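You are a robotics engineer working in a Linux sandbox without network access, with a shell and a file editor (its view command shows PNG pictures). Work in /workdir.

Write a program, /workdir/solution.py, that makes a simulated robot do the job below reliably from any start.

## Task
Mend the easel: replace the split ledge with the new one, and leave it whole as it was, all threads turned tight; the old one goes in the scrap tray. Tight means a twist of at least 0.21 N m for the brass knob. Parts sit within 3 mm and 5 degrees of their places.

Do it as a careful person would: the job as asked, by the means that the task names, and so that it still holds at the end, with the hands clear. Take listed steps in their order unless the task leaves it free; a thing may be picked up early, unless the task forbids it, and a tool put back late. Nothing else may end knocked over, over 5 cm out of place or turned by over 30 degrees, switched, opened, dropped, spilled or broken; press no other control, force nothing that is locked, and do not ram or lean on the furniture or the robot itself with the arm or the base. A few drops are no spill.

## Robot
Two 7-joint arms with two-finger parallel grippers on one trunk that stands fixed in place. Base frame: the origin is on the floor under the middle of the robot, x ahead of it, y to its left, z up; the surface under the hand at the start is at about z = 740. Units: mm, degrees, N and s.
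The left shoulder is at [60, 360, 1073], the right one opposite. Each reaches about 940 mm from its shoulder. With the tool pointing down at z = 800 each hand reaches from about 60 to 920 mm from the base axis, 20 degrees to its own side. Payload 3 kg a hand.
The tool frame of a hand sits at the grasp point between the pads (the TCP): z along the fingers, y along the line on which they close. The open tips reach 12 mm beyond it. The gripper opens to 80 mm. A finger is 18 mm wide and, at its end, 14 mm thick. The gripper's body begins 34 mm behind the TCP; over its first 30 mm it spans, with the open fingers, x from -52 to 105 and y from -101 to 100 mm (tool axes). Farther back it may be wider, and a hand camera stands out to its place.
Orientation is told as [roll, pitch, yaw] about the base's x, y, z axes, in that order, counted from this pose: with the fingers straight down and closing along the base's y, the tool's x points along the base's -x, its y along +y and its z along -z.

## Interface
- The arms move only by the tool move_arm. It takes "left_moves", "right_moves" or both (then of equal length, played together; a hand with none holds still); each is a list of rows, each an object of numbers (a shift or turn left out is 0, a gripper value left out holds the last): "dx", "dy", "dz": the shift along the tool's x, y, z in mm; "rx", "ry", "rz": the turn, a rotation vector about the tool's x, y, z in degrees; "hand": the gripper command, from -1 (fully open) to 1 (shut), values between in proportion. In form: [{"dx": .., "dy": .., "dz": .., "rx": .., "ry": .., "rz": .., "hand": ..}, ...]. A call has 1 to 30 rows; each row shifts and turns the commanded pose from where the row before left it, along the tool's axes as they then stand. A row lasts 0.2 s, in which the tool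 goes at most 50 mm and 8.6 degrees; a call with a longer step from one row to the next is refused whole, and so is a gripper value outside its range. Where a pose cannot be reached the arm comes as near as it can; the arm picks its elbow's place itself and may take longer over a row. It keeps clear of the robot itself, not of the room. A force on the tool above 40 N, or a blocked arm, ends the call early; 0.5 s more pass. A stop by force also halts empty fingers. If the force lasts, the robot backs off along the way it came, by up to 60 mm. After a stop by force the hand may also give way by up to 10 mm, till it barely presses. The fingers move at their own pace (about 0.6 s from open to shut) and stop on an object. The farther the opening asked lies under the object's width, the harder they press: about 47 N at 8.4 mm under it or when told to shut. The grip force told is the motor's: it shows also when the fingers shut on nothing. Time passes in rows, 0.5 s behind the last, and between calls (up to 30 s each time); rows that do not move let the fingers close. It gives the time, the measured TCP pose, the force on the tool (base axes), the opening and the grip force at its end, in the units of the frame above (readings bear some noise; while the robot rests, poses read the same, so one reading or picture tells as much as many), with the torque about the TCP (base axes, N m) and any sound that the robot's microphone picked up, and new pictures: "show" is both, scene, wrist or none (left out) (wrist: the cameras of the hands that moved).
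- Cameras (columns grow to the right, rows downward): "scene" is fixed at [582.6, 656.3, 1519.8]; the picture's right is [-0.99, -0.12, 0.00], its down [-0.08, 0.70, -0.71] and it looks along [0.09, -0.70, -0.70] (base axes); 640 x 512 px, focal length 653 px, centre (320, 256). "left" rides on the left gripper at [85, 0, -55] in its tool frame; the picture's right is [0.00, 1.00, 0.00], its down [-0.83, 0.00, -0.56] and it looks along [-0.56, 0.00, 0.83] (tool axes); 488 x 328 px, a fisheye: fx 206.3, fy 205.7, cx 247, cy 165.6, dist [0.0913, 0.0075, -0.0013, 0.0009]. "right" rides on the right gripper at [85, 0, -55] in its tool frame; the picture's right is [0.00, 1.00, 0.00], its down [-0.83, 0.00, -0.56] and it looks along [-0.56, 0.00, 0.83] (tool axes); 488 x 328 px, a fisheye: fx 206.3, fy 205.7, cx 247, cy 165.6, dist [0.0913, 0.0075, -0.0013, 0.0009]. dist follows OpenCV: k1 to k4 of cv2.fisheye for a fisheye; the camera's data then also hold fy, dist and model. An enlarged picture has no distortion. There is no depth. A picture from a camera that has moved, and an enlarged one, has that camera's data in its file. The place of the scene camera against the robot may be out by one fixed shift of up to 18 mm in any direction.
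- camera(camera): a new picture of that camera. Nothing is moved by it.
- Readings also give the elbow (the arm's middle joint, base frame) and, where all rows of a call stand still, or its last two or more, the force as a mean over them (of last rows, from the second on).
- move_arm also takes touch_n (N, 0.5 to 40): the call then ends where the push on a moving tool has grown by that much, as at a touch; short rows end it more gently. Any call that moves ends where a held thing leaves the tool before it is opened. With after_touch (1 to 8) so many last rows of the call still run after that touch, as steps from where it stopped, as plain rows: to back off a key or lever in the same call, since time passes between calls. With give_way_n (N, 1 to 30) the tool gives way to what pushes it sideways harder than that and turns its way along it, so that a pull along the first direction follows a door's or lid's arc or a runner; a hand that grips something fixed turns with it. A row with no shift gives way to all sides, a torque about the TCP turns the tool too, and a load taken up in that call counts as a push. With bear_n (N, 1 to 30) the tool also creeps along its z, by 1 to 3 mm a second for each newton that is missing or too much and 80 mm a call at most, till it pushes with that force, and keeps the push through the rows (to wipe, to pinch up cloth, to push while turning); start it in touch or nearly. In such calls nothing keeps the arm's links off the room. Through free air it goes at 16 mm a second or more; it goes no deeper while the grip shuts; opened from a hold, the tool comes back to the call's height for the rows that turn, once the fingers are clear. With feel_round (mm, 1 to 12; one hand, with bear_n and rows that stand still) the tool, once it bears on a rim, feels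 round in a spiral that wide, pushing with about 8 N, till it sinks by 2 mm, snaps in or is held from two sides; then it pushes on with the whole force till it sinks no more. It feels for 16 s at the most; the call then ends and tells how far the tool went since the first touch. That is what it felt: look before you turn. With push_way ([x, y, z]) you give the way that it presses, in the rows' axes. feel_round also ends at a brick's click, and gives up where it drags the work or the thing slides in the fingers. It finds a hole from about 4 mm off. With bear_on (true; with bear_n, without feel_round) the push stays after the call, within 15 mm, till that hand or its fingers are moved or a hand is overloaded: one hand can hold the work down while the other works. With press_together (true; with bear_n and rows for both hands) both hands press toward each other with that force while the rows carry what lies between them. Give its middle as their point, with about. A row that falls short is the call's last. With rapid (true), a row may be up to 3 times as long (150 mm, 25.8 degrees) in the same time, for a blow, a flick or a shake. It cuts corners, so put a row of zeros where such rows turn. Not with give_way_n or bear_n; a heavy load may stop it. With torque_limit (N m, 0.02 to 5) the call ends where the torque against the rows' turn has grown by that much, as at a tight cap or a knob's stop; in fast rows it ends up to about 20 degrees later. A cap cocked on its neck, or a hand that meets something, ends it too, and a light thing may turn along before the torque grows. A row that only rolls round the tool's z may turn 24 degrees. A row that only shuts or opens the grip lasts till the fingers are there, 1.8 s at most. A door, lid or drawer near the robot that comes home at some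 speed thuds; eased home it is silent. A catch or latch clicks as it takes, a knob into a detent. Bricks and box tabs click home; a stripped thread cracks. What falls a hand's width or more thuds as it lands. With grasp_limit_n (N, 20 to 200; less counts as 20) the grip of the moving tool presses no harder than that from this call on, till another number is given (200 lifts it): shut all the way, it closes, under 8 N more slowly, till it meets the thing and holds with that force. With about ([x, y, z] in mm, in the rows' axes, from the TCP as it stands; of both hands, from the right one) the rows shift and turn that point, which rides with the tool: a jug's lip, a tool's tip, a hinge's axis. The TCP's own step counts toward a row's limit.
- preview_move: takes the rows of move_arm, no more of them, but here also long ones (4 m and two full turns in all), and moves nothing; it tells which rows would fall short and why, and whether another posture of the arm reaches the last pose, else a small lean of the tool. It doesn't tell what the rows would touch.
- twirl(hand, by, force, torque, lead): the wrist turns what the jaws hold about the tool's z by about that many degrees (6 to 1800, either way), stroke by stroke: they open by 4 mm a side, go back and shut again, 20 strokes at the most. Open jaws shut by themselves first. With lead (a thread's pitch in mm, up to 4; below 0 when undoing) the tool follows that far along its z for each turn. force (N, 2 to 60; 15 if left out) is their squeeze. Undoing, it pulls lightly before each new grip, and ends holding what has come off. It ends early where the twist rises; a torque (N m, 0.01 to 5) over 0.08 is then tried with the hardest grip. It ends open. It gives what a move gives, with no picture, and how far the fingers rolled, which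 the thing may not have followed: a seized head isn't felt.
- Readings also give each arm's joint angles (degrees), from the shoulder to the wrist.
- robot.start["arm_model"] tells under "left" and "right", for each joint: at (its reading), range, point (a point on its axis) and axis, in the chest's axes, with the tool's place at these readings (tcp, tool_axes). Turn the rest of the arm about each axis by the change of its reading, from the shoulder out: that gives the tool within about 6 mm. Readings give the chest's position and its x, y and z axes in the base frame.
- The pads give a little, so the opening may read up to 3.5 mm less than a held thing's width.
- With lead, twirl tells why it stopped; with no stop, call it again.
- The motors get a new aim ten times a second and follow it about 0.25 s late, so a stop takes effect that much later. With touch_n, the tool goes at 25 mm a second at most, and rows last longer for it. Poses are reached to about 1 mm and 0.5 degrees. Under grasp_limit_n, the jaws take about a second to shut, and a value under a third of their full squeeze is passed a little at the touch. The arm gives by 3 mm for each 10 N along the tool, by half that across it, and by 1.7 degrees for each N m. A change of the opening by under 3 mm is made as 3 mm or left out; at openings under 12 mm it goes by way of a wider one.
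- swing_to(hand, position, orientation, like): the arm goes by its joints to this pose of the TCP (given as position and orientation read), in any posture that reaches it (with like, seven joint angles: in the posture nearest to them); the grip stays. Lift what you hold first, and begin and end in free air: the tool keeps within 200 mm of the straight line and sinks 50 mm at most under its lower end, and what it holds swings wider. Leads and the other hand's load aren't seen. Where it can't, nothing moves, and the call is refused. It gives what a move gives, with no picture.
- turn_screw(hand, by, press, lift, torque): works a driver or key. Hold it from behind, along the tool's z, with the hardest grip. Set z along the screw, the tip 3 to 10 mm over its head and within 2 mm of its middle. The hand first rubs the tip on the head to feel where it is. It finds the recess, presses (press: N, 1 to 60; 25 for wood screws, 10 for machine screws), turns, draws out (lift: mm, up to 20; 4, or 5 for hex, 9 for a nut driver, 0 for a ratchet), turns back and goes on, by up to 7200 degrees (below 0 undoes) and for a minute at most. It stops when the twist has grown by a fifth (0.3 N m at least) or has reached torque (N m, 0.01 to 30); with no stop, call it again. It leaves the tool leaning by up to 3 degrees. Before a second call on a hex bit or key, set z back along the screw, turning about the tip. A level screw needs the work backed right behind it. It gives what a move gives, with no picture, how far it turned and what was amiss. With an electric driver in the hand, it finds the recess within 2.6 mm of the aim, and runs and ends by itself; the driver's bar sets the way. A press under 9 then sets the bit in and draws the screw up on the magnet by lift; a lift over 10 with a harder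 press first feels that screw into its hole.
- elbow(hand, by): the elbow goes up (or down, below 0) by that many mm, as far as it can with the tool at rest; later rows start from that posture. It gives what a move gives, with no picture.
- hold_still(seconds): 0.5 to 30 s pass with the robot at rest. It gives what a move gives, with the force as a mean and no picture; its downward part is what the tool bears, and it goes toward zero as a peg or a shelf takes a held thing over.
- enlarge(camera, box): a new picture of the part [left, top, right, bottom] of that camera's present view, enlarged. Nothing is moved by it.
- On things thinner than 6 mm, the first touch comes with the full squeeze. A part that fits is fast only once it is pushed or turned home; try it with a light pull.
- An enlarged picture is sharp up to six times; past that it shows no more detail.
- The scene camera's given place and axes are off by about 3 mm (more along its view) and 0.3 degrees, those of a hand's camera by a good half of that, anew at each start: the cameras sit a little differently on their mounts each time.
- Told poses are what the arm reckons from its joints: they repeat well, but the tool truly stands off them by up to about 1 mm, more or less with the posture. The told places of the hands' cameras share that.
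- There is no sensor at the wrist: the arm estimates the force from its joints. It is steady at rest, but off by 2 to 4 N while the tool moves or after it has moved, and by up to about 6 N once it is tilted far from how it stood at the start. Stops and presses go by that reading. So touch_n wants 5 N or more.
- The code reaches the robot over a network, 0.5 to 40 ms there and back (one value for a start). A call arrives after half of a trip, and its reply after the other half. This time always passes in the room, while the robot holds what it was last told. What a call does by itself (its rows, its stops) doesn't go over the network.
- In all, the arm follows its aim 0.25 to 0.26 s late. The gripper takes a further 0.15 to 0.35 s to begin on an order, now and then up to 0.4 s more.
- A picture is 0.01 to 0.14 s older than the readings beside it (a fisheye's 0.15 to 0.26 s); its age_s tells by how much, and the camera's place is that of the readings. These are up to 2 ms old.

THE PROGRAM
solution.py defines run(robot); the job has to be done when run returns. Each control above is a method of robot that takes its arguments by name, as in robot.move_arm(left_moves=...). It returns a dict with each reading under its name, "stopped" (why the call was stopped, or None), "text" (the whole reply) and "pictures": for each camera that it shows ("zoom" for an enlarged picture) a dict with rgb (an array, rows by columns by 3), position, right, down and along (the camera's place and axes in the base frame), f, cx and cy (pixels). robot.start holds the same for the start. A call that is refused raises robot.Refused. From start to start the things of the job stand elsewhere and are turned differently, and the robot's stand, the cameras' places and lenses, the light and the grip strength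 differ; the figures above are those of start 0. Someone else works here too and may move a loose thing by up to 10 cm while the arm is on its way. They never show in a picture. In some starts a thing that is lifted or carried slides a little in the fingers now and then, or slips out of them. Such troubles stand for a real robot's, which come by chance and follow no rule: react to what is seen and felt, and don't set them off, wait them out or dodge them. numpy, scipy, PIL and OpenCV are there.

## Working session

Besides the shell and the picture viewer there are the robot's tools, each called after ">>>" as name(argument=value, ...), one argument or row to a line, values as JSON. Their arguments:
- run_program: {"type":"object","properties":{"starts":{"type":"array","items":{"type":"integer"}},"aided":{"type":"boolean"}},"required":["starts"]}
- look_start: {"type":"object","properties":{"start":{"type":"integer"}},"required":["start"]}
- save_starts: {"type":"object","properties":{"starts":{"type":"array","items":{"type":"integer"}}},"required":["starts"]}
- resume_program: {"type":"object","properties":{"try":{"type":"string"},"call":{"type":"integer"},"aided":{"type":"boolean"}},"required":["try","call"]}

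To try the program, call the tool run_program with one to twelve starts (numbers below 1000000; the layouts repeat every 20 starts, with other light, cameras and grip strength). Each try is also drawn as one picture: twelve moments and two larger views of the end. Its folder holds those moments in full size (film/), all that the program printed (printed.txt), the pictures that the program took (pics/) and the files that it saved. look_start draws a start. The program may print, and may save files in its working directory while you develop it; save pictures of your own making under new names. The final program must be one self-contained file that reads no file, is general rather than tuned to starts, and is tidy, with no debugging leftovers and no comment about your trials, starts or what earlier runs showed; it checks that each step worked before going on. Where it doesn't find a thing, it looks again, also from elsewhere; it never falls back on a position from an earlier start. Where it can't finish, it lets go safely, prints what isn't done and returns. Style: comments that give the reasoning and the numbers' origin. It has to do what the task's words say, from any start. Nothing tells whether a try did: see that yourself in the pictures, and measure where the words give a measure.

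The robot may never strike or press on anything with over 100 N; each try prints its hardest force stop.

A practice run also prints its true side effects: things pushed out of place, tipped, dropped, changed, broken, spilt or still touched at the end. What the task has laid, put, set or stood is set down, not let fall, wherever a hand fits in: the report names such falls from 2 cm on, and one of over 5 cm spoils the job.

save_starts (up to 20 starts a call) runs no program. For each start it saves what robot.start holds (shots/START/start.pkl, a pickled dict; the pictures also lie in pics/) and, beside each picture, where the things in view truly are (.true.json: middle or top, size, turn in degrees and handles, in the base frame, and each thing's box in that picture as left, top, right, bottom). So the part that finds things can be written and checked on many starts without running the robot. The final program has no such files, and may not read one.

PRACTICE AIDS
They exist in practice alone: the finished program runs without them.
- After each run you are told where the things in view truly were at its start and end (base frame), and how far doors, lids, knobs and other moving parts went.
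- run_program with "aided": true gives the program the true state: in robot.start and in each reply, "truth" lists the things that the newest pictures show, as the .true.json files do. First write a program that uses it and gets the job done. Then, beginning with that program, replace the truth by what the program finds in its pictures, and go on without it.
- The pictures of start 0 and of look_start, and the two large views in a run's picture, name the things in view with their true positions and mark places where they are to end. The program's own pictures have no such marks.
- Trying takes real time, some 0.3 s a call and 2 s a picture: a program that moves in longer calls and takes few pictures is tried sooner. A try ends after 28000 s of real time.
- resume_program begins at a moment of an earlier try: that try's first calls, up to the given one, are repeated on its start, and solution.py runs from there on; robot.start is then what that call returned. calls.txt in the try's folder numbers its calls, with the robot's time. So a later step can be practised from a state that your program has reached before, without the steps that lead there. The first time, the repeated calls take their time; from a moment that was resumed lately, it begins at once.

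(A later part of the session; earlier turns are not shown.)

>>> run_program(
  starts=[107,108,110,112],
  aided=true,
)

```text
start 107: the program crashed; ended at 65 s after 33 calls; force stops 0; side effects: none; picture: runs/032_start107/film.png
truly, at the start (base frame, mm): new ledge middle [578.0, 267.0, 760.0], turned 139.0 degrees; little canvas middle [503.0, 35.0, 844.0], turned -90.0 degrees; canvas holder middle [511.0, 35.0, 892.0], turned -90.0 degrees; crown bar middle [522.0, 35.0, 927.0], turned -90.0 degrees; brass knob middle [522.0, 90.0, 945.0], turned -90.0 degrees; brass knob middle [522.0, -20.0, 945.0], turned -90.0 degrees; split ledge middle [511.0, 35.0, 796.0], turned -90.0 degrees; easel scrap top [417.0, -200.0, 753.0], turned -90.0 degrees
truly, at the end (base frame, mm): new ledge middle [578.0, 267.0, 760.0], turned 139.0 degrees; little canvas middle [503.0, 35.0, 844.0], turned -90.0 degrees; canvas holder middle [511.0, 35.0, 892.0], turned -90.0 degrees; crown bar middle [522.0, 35.0, 927.0], turned -90.0 degrees; brass knob middle [522.0, 90.0, 945.0], turned -90.0 degrees; brass knob middle [522.0, -20.0, 945.0], turned -90.0 degrees; split ledge middle [511.0, 35.0, 796.0], turned -90.0 degrees; easel scrap top [417.0, -200.0, 753.0], turned -90.0 degrees; scrap tray middle [417.0, -200.0, 763.0], turned -90.0 degrees; easel foot middle [517.0, 35.0, 845.0], turned -90.0 degrees; repair job board middle [477.0, 35.0, 744.0], turned -90.0 degrees; leaflet middle [829.0, 75.0, 873.0], turned -94.0 degrees; shirt tray middle [772.0, 555.0, 785.0], turned -90.0 degrees; yellow shirt middle [774.0, 559.0, 776.0], its own corners (two of the hem, then the upper outer ends) [[669.0, 544.0, 746.0], [758.0, 519.0,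 746.0], [843.0, 498.0, 752.0], [703.0, 615.0, 745.0]], the middle of its top edge [875.0, 609.0, 752.0], 21% lying open
 (most recent call last):
  File "<frozen runpy>", line 203, in _run_module_as_main
  File "<frozen runpy>", line 88, in _run_code
  File "solution.py", line 1774, in run
    _run1(robot)
    ~~~~~^^^^^^^
  File "solution.py", line 1686, in run
    try: _run0(robot)
         ~~~~~^^^^^^^
  File "solution.py", line 1613, in run
    Job(robot).do()
    ~~~~~~~~~~~~~^^
  File "solution.py", line 1749, in _do
    self.persist(self.survey)
    ~~~~~~~~~~~~^^^^^^^^^^^^^
  File "solution.py", line 1578, in persist
    return step(*parts)
  File "solution.py", line 1666, in _wrapped
    _S['ret'] = None; _S['ret'] = ret = f(self, *a, **k); return ret
                                        ~^^^^^^^^^^^^^^^
  File "solution.py", line 1037, in survey
    self.recover(arm, self.new)
    ~~~~~~~~~~~~^^^^^^^^^^^^^^^
  File "solution.py", line 1726, in _recover
    try: _recover1(self, arm, part)
         ~~~~~~~~~^^^^^^^^^^^^^^^^^
  File "solution.py", line 1666, in _wrapped
    _S['ret'] = None; _S['ret'] = ret = f(self, *a, **k); return ret
                                        ~^^^^^^^^^^^^^^^
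  File "solution.py", line 1199, in recover
    T, share = best([(T, share), self.confirm(arm, part, guess)])
                                 ~~~~~~~~~~~~^^^^^^^^^^^^^^^^^^
  File "solution.py", line 1655, in _confirm
    T, s = _confirm0(self, arm, part, guess)
           ~~~~~~~~~^^^^^^^^^^^^^^^^^^^^^^^^
  File "solution.py", line 1185, in confirm
    if not self.borne(part, T) or not all(view.in_sight(part.model, T) and part.shows(T, 1, view) for view in views):
                                      ~~~^^^^^^^^^^^^^^^^^^^^^^^^^^^^^^^^^^^^^^^^^^^^^^^^^^^^^^^^^^^^^^^^^^^^^^^^^^^
  File "solution.py", line 1185, in <genexpr>
    if not self.borne(part, T) or not all(view.in_sight(part.model, T) and part.shows(T, 1, view) for view in views):
                                                                           ~~~~~~~~~~^^^^^^^^^^^^
  File "solution.py", line 830, in shows
    return share > self.least_share and end_share(self.model, T, view) > FAIR
                                        ~~~~~~~~~^^^^^^^^^^^^^^^^^^^^^
  File "solution.py", line 1652, in end_share
    s = _end0(model, T, view); _L(f"      ends v{view.n} {_name(model)} {s:.2f}"); return s
                                                 ^^^^^^
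AttributeError: 'View' object has no attribute 'n'

start 108: the program crashed; ended at 71 s after 39 calls; force stops 0; side effects: none; picture: runs/032_start108/film.png
truly, at the start (base frame, mm): new ledge middle [703.0, 201.0, 760.0], turned -170.0 degrees; little canvas middle [653.0, 35.0, 844.0], turned -90.0 degrees; canvas holder middle [661.0, 35.0, 892.0], turned -90.0 degrees; crown bar middle [672.0, 35.0, 927.0], turned -90.0 degrees; brass knob middle [672.0, 90.0, 945.0], turned -90.0 degrees; brass knob middle [672.0, -20.0, 945.0], turned -90.0 degrees; split ledge middle [661.0, 35.0, 796.0], turned -90.0 degrees; easel scrap top [567.0, -200.0, 753.0], turned -90.0 degrees; scrap tray middle [567.0, -200.0, 763.0], turned -90.0 degrees
truly, at the end (base frame, mm): new ledge middle [703.0, 201.0, 760.0], turned -170.0 degrees; little canvas middle [653.0, 35.0, 844.0], turned -90.0 degrees; canvas holder middle [661.0, 35.0, 892.0], turned -90.0 degrees; crown bar middle [672.0, 35.0, 927.0], turned -90.0 degrees; brass knob middle [672.0, 90.0, 945.0], turned -90.0 degrees; brass knob middle [672.0, -20.0, 945.0], turned -90.0 degrees; split ledge middle [661.0, 35.0, 796.0], turned -90.0 degrees; easel scrap top [567.0, -200.0, 753.0], turned -90.0 degrees; scrap tray middle [567.0, -200.0, 763.0], turned -90.0 degrees; easel foot middle [667.0, 35.0, 845.0], turned -90.0 degrees; repair job board middle [627.0, 35.0, 744.0], turned -90.0 degrees; leaflet middle [945.0, 100.0, 873.0], turned -90.0 degrees
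 (most recent call last):
  File "<frozen runpy>", line 203, in _run_module_as_main
  File "<frozen runpy>", line 88, in _run_code
  File "solution.py", line 1774, in run
    _run1(robot)
    ~~~~~^^^^^^^
  File "solution.py", line 1686, in run
    try: _run0(robot)
         ~~~~~^^^^^^^
  File "solution.py", line 1613, in run
    Job(robot).do()
    ~~~~~~~~~~~~~^^
  File "solution.py", line 1749, in _do
    self.persist(self.survey)
    ~~~~~~~~~~~~^^^^^^^^^^^^^
  File "solution.py", line 1578, in persist
    return step(*parts)
  File "solution.py", line 1666, in _wrapped
    _S['ret'] = None; _S['ret'] = ret = f(self, *a, **k); return ret
                                        ~^^^^^^^^^^^^^^^
  File "solution.py", line 1037, in survey
    self.recover(arm, self.new)
    ~~~~~~~~~~~~^^^^^^^^^^^^^^^
  File "solution.py", line 1726, in _recover
    try: _recover1(self, arm, part)
         ~~~~~~~~~^^^^^^^^^^^^^^^^^
  File "solution.py", line 1666, in _wrapped
    _S['ret'] = None; _S['ret'] = ret = f(self, *a, **k); return ret
                                        ~^^^^^^^^^^^^^^^
  File "solution.py", line 1199, in recover
    T, share = best([(T, share), self.confirm(arm, part, guess)])
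                                 ~~~~~~~~~~~~^^^^^^^^^^^^^^^^^^
  File "solution.py", line 1655, in _confirm
    T, s = _confirm0(self, arm, part, guess)
           ~~~~~~~~~^^^^^^^^^^^^^^^^^^^^^^^^
  File "solution.py", line 1185, in confirm
    if not self.borne(part, T) or not all(view.in_sight(part.model, T) and part.shows(T, 1, view) for view in views):
                                      ~~~^^^^^^^^^^^^^^^^^^^^^^^^^^^^^^^^^^^^^^^^^^^^^^^^^^^^^^^^^^^^^^^^^^^^^^^^^^^
  File "solution.py", line 1185, in <genexpr>
    if not self.borne(part, T) or not all(view.in_sight(part.model, T) and part.shows(T, 1, view) for view in views):
                                                                           ~~~~~~~~~~^^^^^^^^^^^^
  File "solution.py", line 830, in shows
    return share > self.least_share and end_share(self.model, T, view) > FAIR
                                        ~~~~~~~~~^^^^^^^^^^^^^^^^^^^^^
  File "solution.py", line 1652, in end_share
    s = _end0(model, T, view); _L(f"      ends v{view.n} {_name(model)} {s:.2f}"); return s
                                                 ^^^^^^
AttributeError: 'View' object has no attribute 'n'

start 110: the program crashed; ended at 60 s after 33 calls; force stops 0; side effects: none; picture: runs/032_start110/film.png
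truly, at the start (base frame, mm): new ledge middle [674.0, 201.0, 760.0], turned -80.0 degrees; little canvas middle [553.0, -15.0, 844.0], turned -90.0 degrees; canvas holder middle [561.0, -15.0, 892.0], turned -90.0 degrees; crown bar middle [572.0, -15.0, 927.0], turned -90.0 degrees; brass knob middle [572.0, 40.0, 945.0], turned -90.0 degrees; brass knob middle [572.0, -70.0, 945.0], turned -90.0 degrees; split ledge middle [561.0, -15.0, 796.0], turned -90.0 degrees; easel scrap top [467.0, -250.0, 753.0], turned -90.0 degrees; scrap tray middle [467.0, -250.0, 763.0], turned -90.0 degrees
truly, at the end (base frame, mm): new ledge middle [674.0, 201.0, 760.0], turned -80.0 degrees; little canvas middle [553.0, -15.0, 844.0], turned -90.0 degrees; canvas holder middle [561.0, -15.0, 892.0], turned -90.0 degrees; crown bar middle [572.0, -15.0, 927.0], turned -90.0 degrees; brass knob middle [572.0, 40.0, 945.0], turned -90.0 degrees; brass knob middle [572.0, -70.0, 945.0], turned -90.0 degrees; split ledge middle [561.0, -15.0, 796.0], turned -90.0 degrees; easel scrap top [467.0, -250.0, 753.0], turned -90.0 degrees; scrap tray middle [467.0, -250.0, 763.0], turned -90.0 degrees; easel foot middle [567.0, -15.0, 845.0], turned -90.0 degrees; repair job board middle [527.0, -15.0, 744.0], turned -90.0 degrees; leaflet middle [880.0, -55.0, 873.0], turned -97.0 degrees; shirt tray middle [822.0, 505.0, 785.0], turned -90.0 degrees; yellow shirt middle [824.0, 509.0, 776.0], its own corners (two of the hem, then the upper outer ends) [[719.0, 494.0, 746.0], [807.0, 469.0, 746.0], [893.0, 448.0, 752.0], [753.0, 565.0, 745.0]], the middle of its top edge [925.0, 560.0, 752.0], 21% lying open
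 (most recent call last):
  File "<frozen runpy>", line 203, in _run_module_as_main
  File "<frozen runpy>", line 88, in _run_code
  File "solution.py", line 1774, in run
    _run1(robot)
    ~~~~~^^^^^^^
  File "solution.py", line 1686, in run
    try: _run0(robot)
         ~~~~~^^^^^^^
  File "solution.py", line 1613, in run
    Job(robot).do()
    ~~~~~~~~~~~~~^^
  File "solution.py", line 1749, in _do
    self.persist(self.survey)
    ~~~~~~~~~~~~^^^^^^^^^^^^^
  File "solution.py", line 1578, in persist
    return step(*parts)
  File "solution.py", line 1666, in _wrapped
    _S['ret'] = None; _S['ret'] = ret = f(self, *a, **k); return ret
                                        ~^^^^^^^^^^^^^^^
  File "solution.py", line 1037, in survey
    self.recover(arm, self.new)
    ~~~~~~~~~~~~^^^^^^^^^^^^^^^
  File "solution.py", line 1726, in _recover
    try: _recover1(self, arm, part)
         ~~~~~~~~~^^^^^^^^^^^^^^^^^
  File "solution.py", line 1666, in _wrapped
    _S['ret'] = None; _S['ret'] = ret = f(self, *a, **k); return ret
                                        ~^^^^^^^^^^^^^^^
  File "solution.py", line 1199, in recover
    T, share = best([(T, share), self.confirm(arm, part, guess)])
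                                 ~~~~~~~~~~~~^^^^^^^^^^^^^^^^^^
  File "solution.py", line 1655, in _confirm
    T, s = _confirm0(self, arm, part, guess)
           ~~~~~~~~~^^^^^^^^^^^^^^^^^^^^^^^^
  File "solution.py", line 1185, in confirm
    if not self.borne(part, T) or not all(view.in_sight(part.model, T) and part.shows(T, 1, view) for view in views):
                                      ~~~^^^^^^^^^^^^^^^^^^^^^^^^^^^^^^^^^^^^^^^^^^^^^^^^^^^^^^^^^^^^^^^^^^^^^^^^^^^
  File "solution.py", line 1185, in <genexpr>
    if not self.borne(part, T) or not all(view.in_sight(part.model, T) and part.shows(T, 1, view) for view in views):
                                                                           ~~~~~~~~~~^^^^^^^^^^^^
  File "solution.py", line 830, in shows
    return share > self.least_share and end_share(self.model, T, view) > FAIR
                                        ~~~~~~~~~^^^^^^^^^^^^^^^^^^^^^
  File "solution.py", line 1652, in end_share
    s = _end0(model, T, view); _L(f"      ends v{view.n} {_name(model)} {s:.2f}"); return s
                                                 ^^^^^^
AttributeError: 'View' object has no attribute 'n'

start 112: the program crashed; ended at 65 s after 33 calls; force stops 0; side effects: none; picture: runs/032_start112/film.png
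truly, at the start (base frame, mm): new ledge middle [708.0, 229.0, 760.0], turned -152.0 degrees; little canvas middle [602.0, 35.0, 844.0], turned -90.0 degrees; canvas holder middle [611.0, 35.0, 892.0], turned -90.0 degrees; crown bar middle [622.0, 35.0, 927.0], turned -90.0 degrees; brass knob middle [622.0, 90.0, 945.0], turned -90.0 degrees; brass knob middle [622.0, -20.0, 945.0], turned -90.0 degrees; split ledge middle [611.0, 35.0, 796.0], turned -90.0 degrees; easel scrap top [517.0, -200.0, 753.0], turned -90.0 degrees; scrap tray middle [517.0, -200.0, 763.0], turned -90.0 degrees
truly, at the end (base frame, mm): new ledge middle [708.0, 229.0, 760.0], turned -152.0 degrees; little canvas middle [603.0, 35.0, 844.0], turned -90.0 degrees; canvas holder middle [611.0, 35.0, 892.0], turned -90.0 degrees; crown bar middle [622.0, 35.0, 927.0], turned -90.0 degrees; brass knob middle [622.0, 90.0, 945.0], turned -90.0 degrees; brass knob middle [622.0, -20.0, 945.0], turned -90.0 degrees; split ledge middle [611.0, 35.0, 796.0], turned -90.0 degrees; easel scrap top [517.0, -200.0, 753.0], turned -90.0 degrees; scrap tray middle [517.0, -200.0, 763.0], turned -90.0 degrees; easel foot middle [617.0, 35.0, 845.0], turned -90.0 degrees; repair job board middle [577.0, 35.0, 744.0], turned -90.0 degrees; leaflet middle [961.0, 58.0, 873.0], turned -91.0 degrees; shirt tray middle [872.0, 555.0, 785.0], turned -90.0 degrees; yellow shirt middle [874.0, 559.0, 776.0], its own corners (two of the hem, then the upper outer ends) [[768.0, 544.0, 746.0], [857.0, 519.0, 746.0], [943.0, 498.0, 752.0], [803.0, 615.0, 745.0]], the middle of its top edge [975.0, 610.0, 752.0], 21% lying open
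 (most recent call last):
  File "<frozen runpy>", line 203, in _run_module_as_main
  File "<frozen runpy>", line 88, in _run_code
  File "solution.py", line 1774, in run
    _run1(robot)
    ~~~~~^^^^^^^
  File "solution.py", line 1686, in run
    try: _run0(robot)
         ~~~~~^^^^^^^
  File "solution.py", line 1613, in run
    Job(robot).do()
    ~~~~~~~~~~~~~^^
  File "solution.py", line 1749, in _do
    self.persist(self.survey)
    ~~~~~~~~~~~~^^^^^^^^^^^^^
  File "solution.py", line 1578, in persist
    return step(*parts)
  File "solution.py", line 1666, in _wrapped
    _S['ret'] = None; _S['ret'] = ret = f(self, *a, **k); return ret
                                        ~^^^^^^^^^^^^^^^
  File "solution.py", line 1037, in survey
    self.recover(arm, self.new)
    ~~~~~~~~~~~~^^^^^^^^^^^^^^^
  File "solution.py", line 1726, in _recover
    try: _recover1(self, arm, part)
         ~~~~~~~~~^^^^^^^^^^^^^^^^^
  File "solution.py", line 1666, in _wrapped
    _S['ret'] = None; _S['ret'] = ret = f(self, *a, **k); return ret
                                        ~^^^^^^^^^^^^^^^
  File "solution.py", line 1199, in recover
    T, share = best([(T, share), self.confirm(arm, part, guess)])
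                                 ~~~~~~~~~~~~^^^^^^^^^^^^^^^^^^
  File "solution.py", line 1655, in _confirm
    T, s = _confirm0(self, arm, part, guess)
           ~~~~~~~~~^^^^^^^^^^^^^^^^^^^^^^^^
  File "solution.py", line 1185, in confirm
    if not self.borne(part, T) or not all(view.in_sight(part.model, T) and part.shows(T, 1, view) for view in views):
                                      ~~~^^^^^^^^^^^^^^^^^^^^^^^^^^^^^^^^^^^^^^^^^^^^^^^^^^^^^^^^^^^^^^^^^^^^^^^^^^^
  File "solution.py", line 1185, in <genexpr>
    if not self.borne(part, T) or not all(view.in_sight(part.model, T) and part.shows(T, 1, view) for view in views):
                                                                           ~~~~~~~~~~^^^^^^^^^^^^
  File "solution.py", line 830, in shows
    return share > self.least_share and end_share(self.model, T, view) > FAIR
                                        ~~~~~~~~~^^^^^^^^^^^^^^^^^^^^^
  File "solution.py", line 1652, in end_share
    s = _end0(model, T, view); _L(f"      ends v{view.n} {_name(model)} {s:.2f}"); return s
                                                 ^^^^^^
AttributeError: 'View' object has no attribute 'n'
```

```bash
cd /workdir; ls; ls dev; cat dev/tail.py; cat dev/build.sh; cat dev/x_tumble.py; wc -l src/*.py
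```

```text
__pycache__
dev
pics
runs
shots
solution.py
src
src_021
src_026
src_027
src_029
start0
b1.py
b10.py
b11.py
b2.py
b3.py
b4.py
b5.py
b6.py
b7.py
b7r.py
b8.py
b9.py
build.sh
e1.py
e10.py
e11.py
e12.py
e13.py
e14.py
e15.py
e2.py
e3.py
e4.py
e5.py
e6.py
e7.py
e8.py
e9.py
ed.py
f.py
fk.py
l.py
lib0.py
m.png
m.py
oA.txt
oB.txt
only_survey.py
scenes0.png
scenes12.png
scenes18.png
scenes6.png
shelf.py
shelf2.py
shelf3.py
shelf4.py
st.py
t1.py
t10.py
t11.py
t12.py
t2.py
t3.py
t4.py
t5.py
t6.py
t7.py
t8.py
t9.py
tail.py
tri.py
v.py
vA.txt
vB.txt
x_drop.py
x_el2.py
x_elbow.py
x_lean.py
x_meas.py
x_off.py
x_over.py
x_rand.py
x_shelf.py
x_tight.py
x_tumble.py


# ===== development logging =====
import time as _time, sys as _sys, pickle as _pickle, traceback as _tb
np.set_printoptions(precision=2, suppress=True, linewidth=200)
_log = open('log.txt', 'w'); _S = dict(n=0, t=0, pic=0, fits=[], truth=None)
def _L(*a): print(*a, file=_log, flush=True)
def _show(T): return f"{T[:3,3]} {turn_of(T)}"
def _who(): return '/'.join(f.name for f in _tb.extract_stack()[:-2] if f.name not in ('run','do','persist','_run0','<module>','<listcomp>','<genexpr>','play','call','_call','_wrapped') and 'solution' in f.filename)
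_call0 = Arm.call
def _call(self, control, **kw):
    _S['n'] += 1
    stop = _call0(self, control, **kw)
    _S['text'] = self.readings['text']
    r = self.readings
    if 'tighten' in _who(): _S.setdefault('tz', []).append(float(self.read('wrist_torque')[2]))
    if control == 'enlarge':
        _L(f"#{_S['n']} look {self.name} {kw['box']} {_who()}")
    else:
        o = {k: v for k, v in kw.items() if not k.endswith('_moves') and k != 'hand'}
        ex = [l for l in r['text'].split('\n') if not l.startswith(('left','right','chest','time','stop','hardest'))]
        _L(f"#{_S['n']} {r['time']:.0f}s {self.name[0]} {_who()} {o or ''} {self.read('position')} {self.read('orientation')} F{self.read('ft_force')} Tz {self.read('wrist_torque')[2]} w{self.read('gripper_width')} g{self.read('grip_force')} q7 {self.read('joint angles')[6]:.0f}" + (f" el{self.read('elbow')}" if self.side < 0 else ''), ('STOP ' + stop[:110]) if stop else '', ex or '')
    return stop
Arm.call = _call
_names = {id(v): k for k, v in list(globals().items()) if isinstance(v, Shape)}
def _name(model): return 'EASEL' if len(model) > 1 else _names.get(id(model[0][0]), '?')
_refine0 = refine
def refine(model, T, views, freedom, *a):
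    out = _refine0(model, T, views, freedom, *a)
    v = views[0]
    if not hasattr(v, 'n'):
        v.n = _S['n']; cv2.imwrite(f'v{v.n:04d}.png', v.rgb[..., ::-1])
    _S['fits'].append(dict(n=v.n, model=[(_names.get(id(s)), o) for s, o in model], T0=T, T=out[0], share=out[1], frame=v.frame, focal=v.focal, centre=v.centre,
                           blockers=[(_names.get(id(s)) or s.boxes, B, m) for s, B, m in v.blockers], freedom=freedom))
    _L(f"      fit v{v.n} {_name(model)} {_show(out[0])} share {out[1]:.2f} moved {(out[0]-T)[:3,3]}")
    return out
_end0 = end_share
def end_share(model, T, view):
    s = _end0(model, T, view); _L(f"      ends v{view.n} {_name(model)} {s:.2f}"); return s
_confirm0 = Job.confirm
def _confirm(self, arm, part, guess):
    T, s = _confirm0(self, arm, part, guess)
    _L(f"   confirm {part.name} guess {_show(inv(self.easel) @ guess)} -> {_show(inv(self.easel) @ T)} share {s:.2f} borne {self.borne(part, T)}")
    _S.setdefault('conf', []).append(round(float(s), 2))
    return T, s
Job.confirm = _confirm
def _wrap(name):
    f = getattr(Job, name)
    def _wrapped(self, *a, **k):
        _L('==', name, *[getattr(x, 'name', '') for x in a])
        if name == 'tighten': _S['tz'] = []
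        try:
            _S['ret'] = None; _S['ret'] = ret = f(self, *a, **k); return ret
        except Exception as e: _L('!!', name, repr(e)); 'fell short' in repr(e) and _L([l for l in _S['text'].split(chr(10)) if 'reach' in l or 'angles' in l]); raise
        finally:
            if name in ('calibrate', 'settle_height'): _L('   camera', _show(a[0].camera_error), 'easel', _show(self.easel))
            if name == 'find_tray' and self.tray is not None: _L('   tray', _show(self.tray))
            if name == 'see_load' and a[0].load: _L('   in hand', _show(a[0].load.in_hand @ a[0].load.grip.pose))
            if name == 'tighten':
                tz = np.array(_S['tz']); tw = tz[8:-1] - tz[:6].mean(); _L('   twist', tw)
                _S.setdefault('tws', []).append(f"{tw[-8:].mean():.2f}({len(tw)})")
            if name == 'check_seat': _L('   off', _S['ret']); _S.setdefault('offs', []).append(round(float(_S['ret'] or -1), 1))
            if name == 'recover':
                p = a[1]; L = inv(self.easel) @ p.pose
                c = _S.pop('conf', [])
                print('rec', p.name, len(c), max(c or [0]), p.place[:3], apply(L, p.shape.middle).round().astype(int).tolist(), L[2, :3].round(1).tolist(), '#%d' % _S['n'])
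            if name == 'screw_on': print('twist', *_S.pop('tws', []))
    setattr(Job, name, _wrapped)
for _n in ('survey', 'calibrate', 'settle_height', 'take_off', 'scrap', 'put_on', 'screw_on', 'tighten', 'see_load', 'park', 'check_seat', 'find_leaflet', 'find_tray', 'recover'): _wrap(_n)
_run0 = run
def run(robot):
    t0 = _time.time()
    try: _run0(robot)
    finally:
        _pickle.dump(_S['fits'], open('fits.pkl', 'wb')); print('real', round(_time.time() - t0), 'cpu', round(_time.process_time()), 'calls', _S['n'], 'offs', _S.get('offs'))
#!/bin/bash
cd /workdir
if [ "$1" = final ]; then cat src/*.py > solution.py; else cat src/*.py dev/tail.py $2 > solution.py; fi
python3 -m py_compile solution.py && wc -l solution.py


# test harness: opens the fingers at a random moment of some carries
_R = dict(rng=None, left={}, phase='off', job=None, P=0.0)
_LEN = {'left knob': 620, 'right knob': 680, 'crown bar': 480, 'canvas holder': 640, 'canvas': 480, 'split ledge': 700, 'new ledge': 600}
_play0 = Arm.play
def _play(self, rows, **o):
    part = self.load
    if part and 'about' not in o:
        key = part.name, _R['phase']
        if key not in _R['left']:
            _R['left'][key] = _R['rng'].uniform(0, _LEN[part.name]) if _R['rng'].random() < _R['P'] else 1e9
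        for k, row in enumerate(rows[:26]):
            _R['left'][key] -= norm([row.get(a, 0) for a in ('dx', 'dy', 'dz')])
            if _R['left'][key] < 0:
                _R['left'][key] = 1e9
                cut = [dict(r) for r in rows[:k + 4]]; cut[k]['hand'] = 1 - (self.opening + 4) / 40
                self.call('move_arm', **{f'{self.name}_moves': cut}, **o)
                self.call('move_arm', **{f'{self.name}_moves': [{'hand': 1}]})
                print('DROP', *key, (inv(_R['job'].easel) @ self.pose)[:3, 3].round(), '#', _S['n']); _L('DROP', *key)
                _play0(self, [{}])
                raise Setback('caught it again')
    return _play0(self, rows, **o)
Arm.play = _play
_seen = {}
_call1 = Arm.call
def _call2(self, control, **kw):
    stop = _call1(self, control, **kw)
    if control == 'enlarge':
        t = self.readings.get('truth') or []
        t = t.get('things', t) if isinstance(t, dict) else t
        for name in {o['name'] for o in t}: _seen[name] = [o for o in t if o['name'] == name]
    return stop
Arm.call = _call2
_recover1 = Job.recover
def _recover(self, arm, part):
    _seen.clear()
    try: _recover1(self, arm, part)
    finally:
        name = {'canvas': 'little canvas', 'left knob': 'brass knob', 'right knob': 'brass knob'}.get(part.name, part.name)
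        c = [(apply(inv(self.easel), o['centre']).round().astype(int).tolist(), o['tilt']) for o in _seen.get(name, [])]
        m = apply(inv(self.easel) @ part.pose, part.shape.middle)
        if part.place == LOST or not any(norm(m - a) < 5 and abs(t - tilt_of(part.pose)) < 8 for a, t in c): print('   TRUTH', c)
Job.recover = _recover
def _tumble(self, part):
    arm = self.arm_for(part); rng = _R['rng']
    self.persist(self.pick, arm, part)
    spot = next(self.free_spots(arm, part))
    xy = (-90, 300) if arm.side > 0 else (-10, -240)
    if part.shape is KNOB: xy = (-60, 290)
    H = self.home @ pose((*xy, 140), -90 * arm.side) @ DOWN
    self.go(arm, H)
    roll = rng.uniform(55, 80)
    arm.move(pose(H[:3, 3], turn=(0, roll, 0)) @ shifted(H, -H[:3, 3]))
    arm.call('move_arm', **{f'{arm.name}_moves': [{'hand': -1}, {}, {}]})
    part.pose = arm.pose @ part.in_hand; arm.load, part.place, part.fallen = None, LOST, True
    arm.rise(40); arm.move(shifted(H, (0, 0, 40)))
    print('TUMBLE', part.name, round(roll), '#', _S['n'])
def _do(self):
    _R['job'] = self
    self.persist(self.survey)
    gone = set()
    def _off(part):
        self.take_off(part)
    def _again(part):
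        if part.place != LOST and not part.fallen: _tumble(self, part)
        (self.scrap if part is self.old else self.take_off)(part)
    steps = [(self.take_off, p, []) for p in (*self.knobs, self.crown, self.holder, self.canvas)] + [(self.scrap, self.old, [])]
    steps += [(self.put_on, self.new, []), (self.put_on, self.canvas, [self.new]), (self.put_on, self.holder, [self.new, self.canvas]), (self.put_on, self.crown, [])]
    steps += [(self.screw_on, k, [self.crown]) for k in self.knobs]
    pick = [self.parts[k] for k in _R['rng'].choice([0, 1, 3, 4, 5, 6], 3, replace=False)]
    for p in pick:
        k = 0 if p is self.new else [q for _, q, _ in steps].index(p) + (p is not self.old)
        steps[k:k + (p is self.old)] = [(_again, p, [])]
    for i, (step, part, needs) in enumerate(steps):
        if gone & {part, *needs}: continue
        try: self.persist(step, part)
        except (Setback, GiveUp) as e:
            print('FAILED', part.name, e, '#', _S['n']); self.stand_down(); gone.add(part)
            if part.place == ON_EASEL or gap([(part.shape, self.beneath(part))], [(FOOT, self.easel)]) < 5: break
    self.rest(self.working)
Job.do = _do
_run1 = run
def run(robot):
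    _R['rng'] = np.random.default_rng(int(abs(robot.start['left_position'][0] * 10)) + int(robot.start['pictures']['left']['rgb'].sum()) % 1000)
    _run1(robot)
  182 src/10_geometry.py
   62 src/20_parts.py
  247 src/30_vision.py
  195 src/40_arm.py
  927 src/50_job.py
 1613 total
```

```bash
cd /workdir; cat src/10_geometry.py src/20_parts.py
```

```text
from contextlib import suppress
from functools import lru_cache
from itertools import product

import cv2
import numpy as np
from scipy.spatial.transform import Rotation

# ---------------------------------------------------------------------------
# Poses are 4x4 matrices in mm; angles are in degrees.
# ---------------------------------------------------------------------------


def pose(at=(0, 0, 0), yaw=0.0, turn=None):
    T = np.eye(4)
    T[:3, :3] = Rotation.from_rotvec([0, 0, yaw] if turn is None else turn, degrees=True).as_matrix()
    T[:3, 3] = at
    return T


def inv(T):
    out = np.eye(4)
    out[:3, :3] = T[:3, :3].T
    out[:3, 3] = -T[:3, :3].T @ T[:3, 3]
    return out


def apply(T, points):
    return np.asarray(points, float) @ T[:3, :3].T + T[:3, 3]


def turn_of(T):
    return Rotation.from_matrix(T[:3, :3]).as_rotvec(degrees=True)


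def yaw_of(T):
    """Heading of a part, from its long (y) axis."""
    return np.degrees(np.arctan2(-T[0, 1], T[1, 1]))


def tilt_of(T):
    return np.degrees(np.arccos(np.clip(T[2, 2], -1, 1)))


def wrap(angle):
    return (angle + 180) % 360 - 180


def shifted(T, by):
    return pose(by) @ T


def at_height(T, z):
    return shifted(T, (0, 0, z - T[2, 3]))


def upright(T):
    return pose(T[:3, 3], yaw_of(T))


def norm(v):
    return np.linalg.norm(v, axis=-1)


class Shape:
    """A solid of boxes (x0, x1, y0, y1, z0, z1) and upright posts (x, y, r, z0, z1).

    Holes are given like posts and only add their rims to the outline.
    """

    def __init__(self, boxes=(), posts=(), holes=(), spacing=2.0):
        self.boxes = np.array(boxes, float).reshape(-1, 3, 2)
        self.posts = np.array(posts, float).reshape(-1, 5)
        self.spacing = spacing
        points, tangents = [], []
        for box in self.boxes:
            for axis in range(3):
                a, b = [k for k in range(3) if k != axis]
                for i in range(2):
                    for j in range(2):
                        run = self._spread(*box[axis])
                        P = np.zeros((len(run), 3))
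                        P[:, axis], P[:, a], P[:, b] = run, box[a, i], box[b, j]
                        # A crease has solid in one or three of the four quarters round it.
                        solid = sum(self.contains(P + 0.05 * (s * np.eye(3)[a] + t * np.eye(3)[b]))
                                    for s in (-1, 1) for t in (-1, 1))
                        P = P[solid % 2 == 1]
                        points.append(P)
                        tangents.append(np.tile(np.eye(3)[axis], (len(P), 1)))
        for x, y, r, z0, z1 in [*self.posts, *holes]:
            angle = self._spread(0, 2 * np.pi * r, 0.75) / r
            c, s = np.cos(angle), np.sin(angle)
            for z in (z0, z1):
                points.append(np.c_[x + r * c, y + r * s, 0 * c + z])
                tangents.append(np.c_[-s, c, 0 * c])
        self.points, self.tangents = np.vstack(points), np.vstack(tangents)
        self.low, self.high = self.points.min(0), self.points.max(0)
        self.middle = (self.low + self.high) / 2
        self.blocks = [*self.boxes, *(np.array([(x - r, x + r), (y - r, y + r), (z0, z1)])
                                      for x, y, r, z0, z1 in self.posts)]

    def _spread(self, start, end, density=1.0):
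        n = max(1, int((end - start) / (self.spacing * density)))
        return start + (np.arange(n) + 0.5) * (end - start) / n

    def lowest(self, T):
        return apply(T, self.points)[:, 2].min()

    def contains(self, P):
        inside = np.zeros(len(P), bool)
        for box in self.boxes:
            inside |= ((P > box[:, 0]) & (P < box[:, 1])).all(1)
        for x, y, r, z0, z1 in self.posts:
            inside |= (norm(P[:, :2] - (x, y)) < r) & (P[:, 2] > z0) & (P[:, 2] < z1)
        return inside.astype(int)

    def distance(self, P):
        """Least distance from any of the points to the solid (0 inside)."""
        gaps = [norm(np.maximum(np.maximum(box[:, 0] - P, P - box[:, 1]), 0)).min() for box in self.boxes]
        for x, y, r, z0, z1 in self.posts:
            radial = np.maximum(norm(P[:, :2] - (x, y)) - r, 0)
            gaps.append(np.hypot(radial, np.maximum(np.maximum(z0 - P[:, 2], P[:, 2] - z1), 0)).min())
        return min(gaps)

    def hides(self, P, eye, margin):
        """Which of the points the solid, grown by the margin, hides from the eye."""
        ray = eye - P
        ray = np.where(np.abs(ray) < 1e-9, 1e-9, ray)
        hidden = np.zeros(len(P), bool)
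        for box in self.boxes:
            t0, t1 = (box[:, 0] - margin - P) / ray, (box[:, 1] + margin - P) / ray
            hidden |= np.maximum(np.minimum(t0, t1).max(1), 0) < np.minimum(np.maximum(t0, t1).min(1), 1)
        for x, y, r, z0, z1 in self.posts:
            offset = P[:, :2] - (x, y)
            a = (ray[:, :2] ** 2).sum(1)
            b = (offset * ray[:, :2]).sum(1)
            square = b * b - a * ((offset ** 2).sum(1) - (r + margin) ** 2)
            root = np.sqrt(np.maximum(square, 0))
            t0, t1 = (z0 - margin - P[:, 2]) / ray[:, 2], (z1 + margin - P[:, 2]) / ray[:, 2]
            enter = np.maximum(np.maximum((-b - root) / a, np.minimum(t0, t1)), 0)
            leave = np.minimum(np.minimum((-b + root) / a, np.maximum(t0, t1)), 1)
            hidden |= (square > 0) & (enter < leave)
        return hidden

    def outline(self, eye):
        """The edge points, with their directions, that an eye at this place sees."""
        points, tangents = [self.points], [self.tangents]
        for x, y, r, z0, z1 in self.posts:
            away = eye[:2] - (x, y)
            spread = np.arccos(min(r / max(norm(away), 1e-6), 1.0))
            z = self._spread(z0, z1, 0.75)
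            for angle in np.arctan2(away[1], away[0]) + np.array([-spread, spread]):
                points.append(np.c_[0 * z + x + r * np.cos(angle), 0 * z + y + r * np.sin(angle), z])
                tangents.append(np.tile([0.0, 0.0, 1.0], (len(z), 1)))
        points, tangents = np.vstack(points), np.vstack(tangents)
        seen = ~self.hides(points, eye, -0.05)
        return points[seen], tangents[seen]


def gap(bodies, others):
    """Least distance between two lists of (shape, pose), looked at up to 60 mm."""
    least = 60.0
    for a, A in bodies:
        for b, B in others:
            between = inv(B) @ A
            if norm(apply(between, a.middle) - b.middle) < (norm(a.high - a.low) + norm(b.high - b.low)) / 2 + least:
                least = min(least, b.distance(apply(between, a.points)), a.distance(apply(inv(between), b.points)))
    return least


def rise_to_clear(points, others, margin):
    """How far the points have to rise to pass over the (shape, pose) list by the margin."""
    rise = -np.inf
    for shape, T in others:
        local, up = apply(inv(T), points), np.where(np.abs(T[2, :3]) < 1e-9, 1e-9, T[2, :3])
        for block in shape.blocks:
            t0, t1 = (block[:, 0] - margin - local) / up, (block[:, 1] + margin - local) / up
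            enter, leave = np.minimum(t0, t1).max(1), np.maximum(t0, t1).min(1)
            rise = max(rise, leave[enter < leave].max(initial=-np.inf))
    return rise


# ---------------------------------------------------------------------------
# The parts, measured in enlarged pictures. Each has its origin on its
# underside, midway between the rods if it has holes for them; x points to the
# easel's back and y along it.
# ---------------------------------------------------------------------------
ROD_Y = 55.0
STUD_TOP = 193.0
KNOB_Z = 184.0  # a knob that is screwed home; its thread takes 6 mm higher
BOARD_Z = 749.0  # the 9 mm work board on a table at about 740; felt more exactly later


def both(make):
    return [make(side) for side in (-1, 1)]


def span(side, near, far):
    return sorted((side * near, side * far))


# The foot's edges are rounded, so its outline lies a little inside its 110 x 170 x 16.
FOOT = Shape(boxes=[(-59.7, 49.7, -84.7, 84.7, 0.5, 15.7)] + both(lambda s: (-32, 10, *span(s, 44, 66), 15.7, 36)),
             spacing=3.0)
# The rods are what parts are aimed at, so their outline is set closely, to weigh more in a fit.
RODS = Shape(posts=both(lambda s: (0, s * ROD_Y, 6, 36, 170.5)) + both(lambda s: (0, s * ROD_Y, 3, 172, 192.2)),
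             spacing=0.8)
LEDGE = Shape(boxes=[(-35, 13, -80, 80, 0, 14), (-35, -30, -80, 80, 14, 22), (-9.5, -5, -40, 40, 14, 22)]
              + both(lambda s: (-30, -12.2, *span(s, 62.2, 80), 14, 22)),
              holes=both(lambda s: (0, s * ROD_Y, 6.9, 0, 14)))
CANVAS = Shape(boxes=[(-8, 8, -60, 60, 0, 90)])
HOLDER = Shape(boxes=[(-35, 13, -72, 72, 0, 14), (-35, -30, -45, 45, -7, 0)],
               holes=both(lambda s: (0, s * ROD_Y, 6.9, 0, 14)))
CROWN = Shape(boxes=[(-12, 12, -72, 72, 0, 12)], holes=both(lambda s: (0, s * ROD_Y, 3.75, 0, 12)))
KNOB = Shape(posts=[(0, 0, 8, 0, 12), (0, 0, 13.8, 12, 22), (0, 0, 0.1, 24.9, 25)], spacing=1.2)  # neck, head, dome
TRAY = Shape(boxes=[(-60, 60, -115, 115, 0, 3)] + both(lambda s: (*span(s, 57, 60), -115, 115, 3, 28))
             + both(lambda s: (-57, 57, *span(s, 112, 115), 3, 28)), spacing=4.0)
LEAFLET = Shape(boxes=[(0, 1, -210, 210, 0, 297)], spacing=8.0)  # A3; it leans back by 30 degrees
LITTER = Shape(boxes=[(0, 1200, -800, 800, 0, 28)], spacing=500.0)  # as high as the tray and any lying part


@lru_cache
def hand_shape(opening, leaning=False):
    """The gripper in its tool frame: from the data sheet, and from pictures for the fingers."""
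    half = opening / 2
    wrist = [(0, 0, 130, -270, -170)] if leaning else []  # its elbow-like bend may stand out to any side
    return Shape(boxes=[(-20, 20, -101, 100, -50, -34), (-32, 32, -101, 100, -100, -50),  # body
                        (-52, -30, -21, 21, -92, -45), (30, 70, -8, 8, -105, -60),  # back box, camera arm
                        (66, 105, -16, 16, -75, -36)]  # camera
                 + both(lambda s: (-9, 9, *span(s, half, half + 15), -10, 12))
                 + both(lambda s: (-11, 11, *span(s, half + 4, half + 28), -34, -10)),
                 posts=[(0, 0, 44, -260, -112)] + wrist, spacing=6.0)


def hand_at(T, opening):
    return hand_shape(opening, tilt_of(T) < 150), T


@lru_cache
def finger_shape(opening):
    """What of the gripper can hide things from its own camera."""
    return Shape(boxes=np.delete(hand_shape(opening).boxes, [3, 4], axis=0), spacing=50.0)
```

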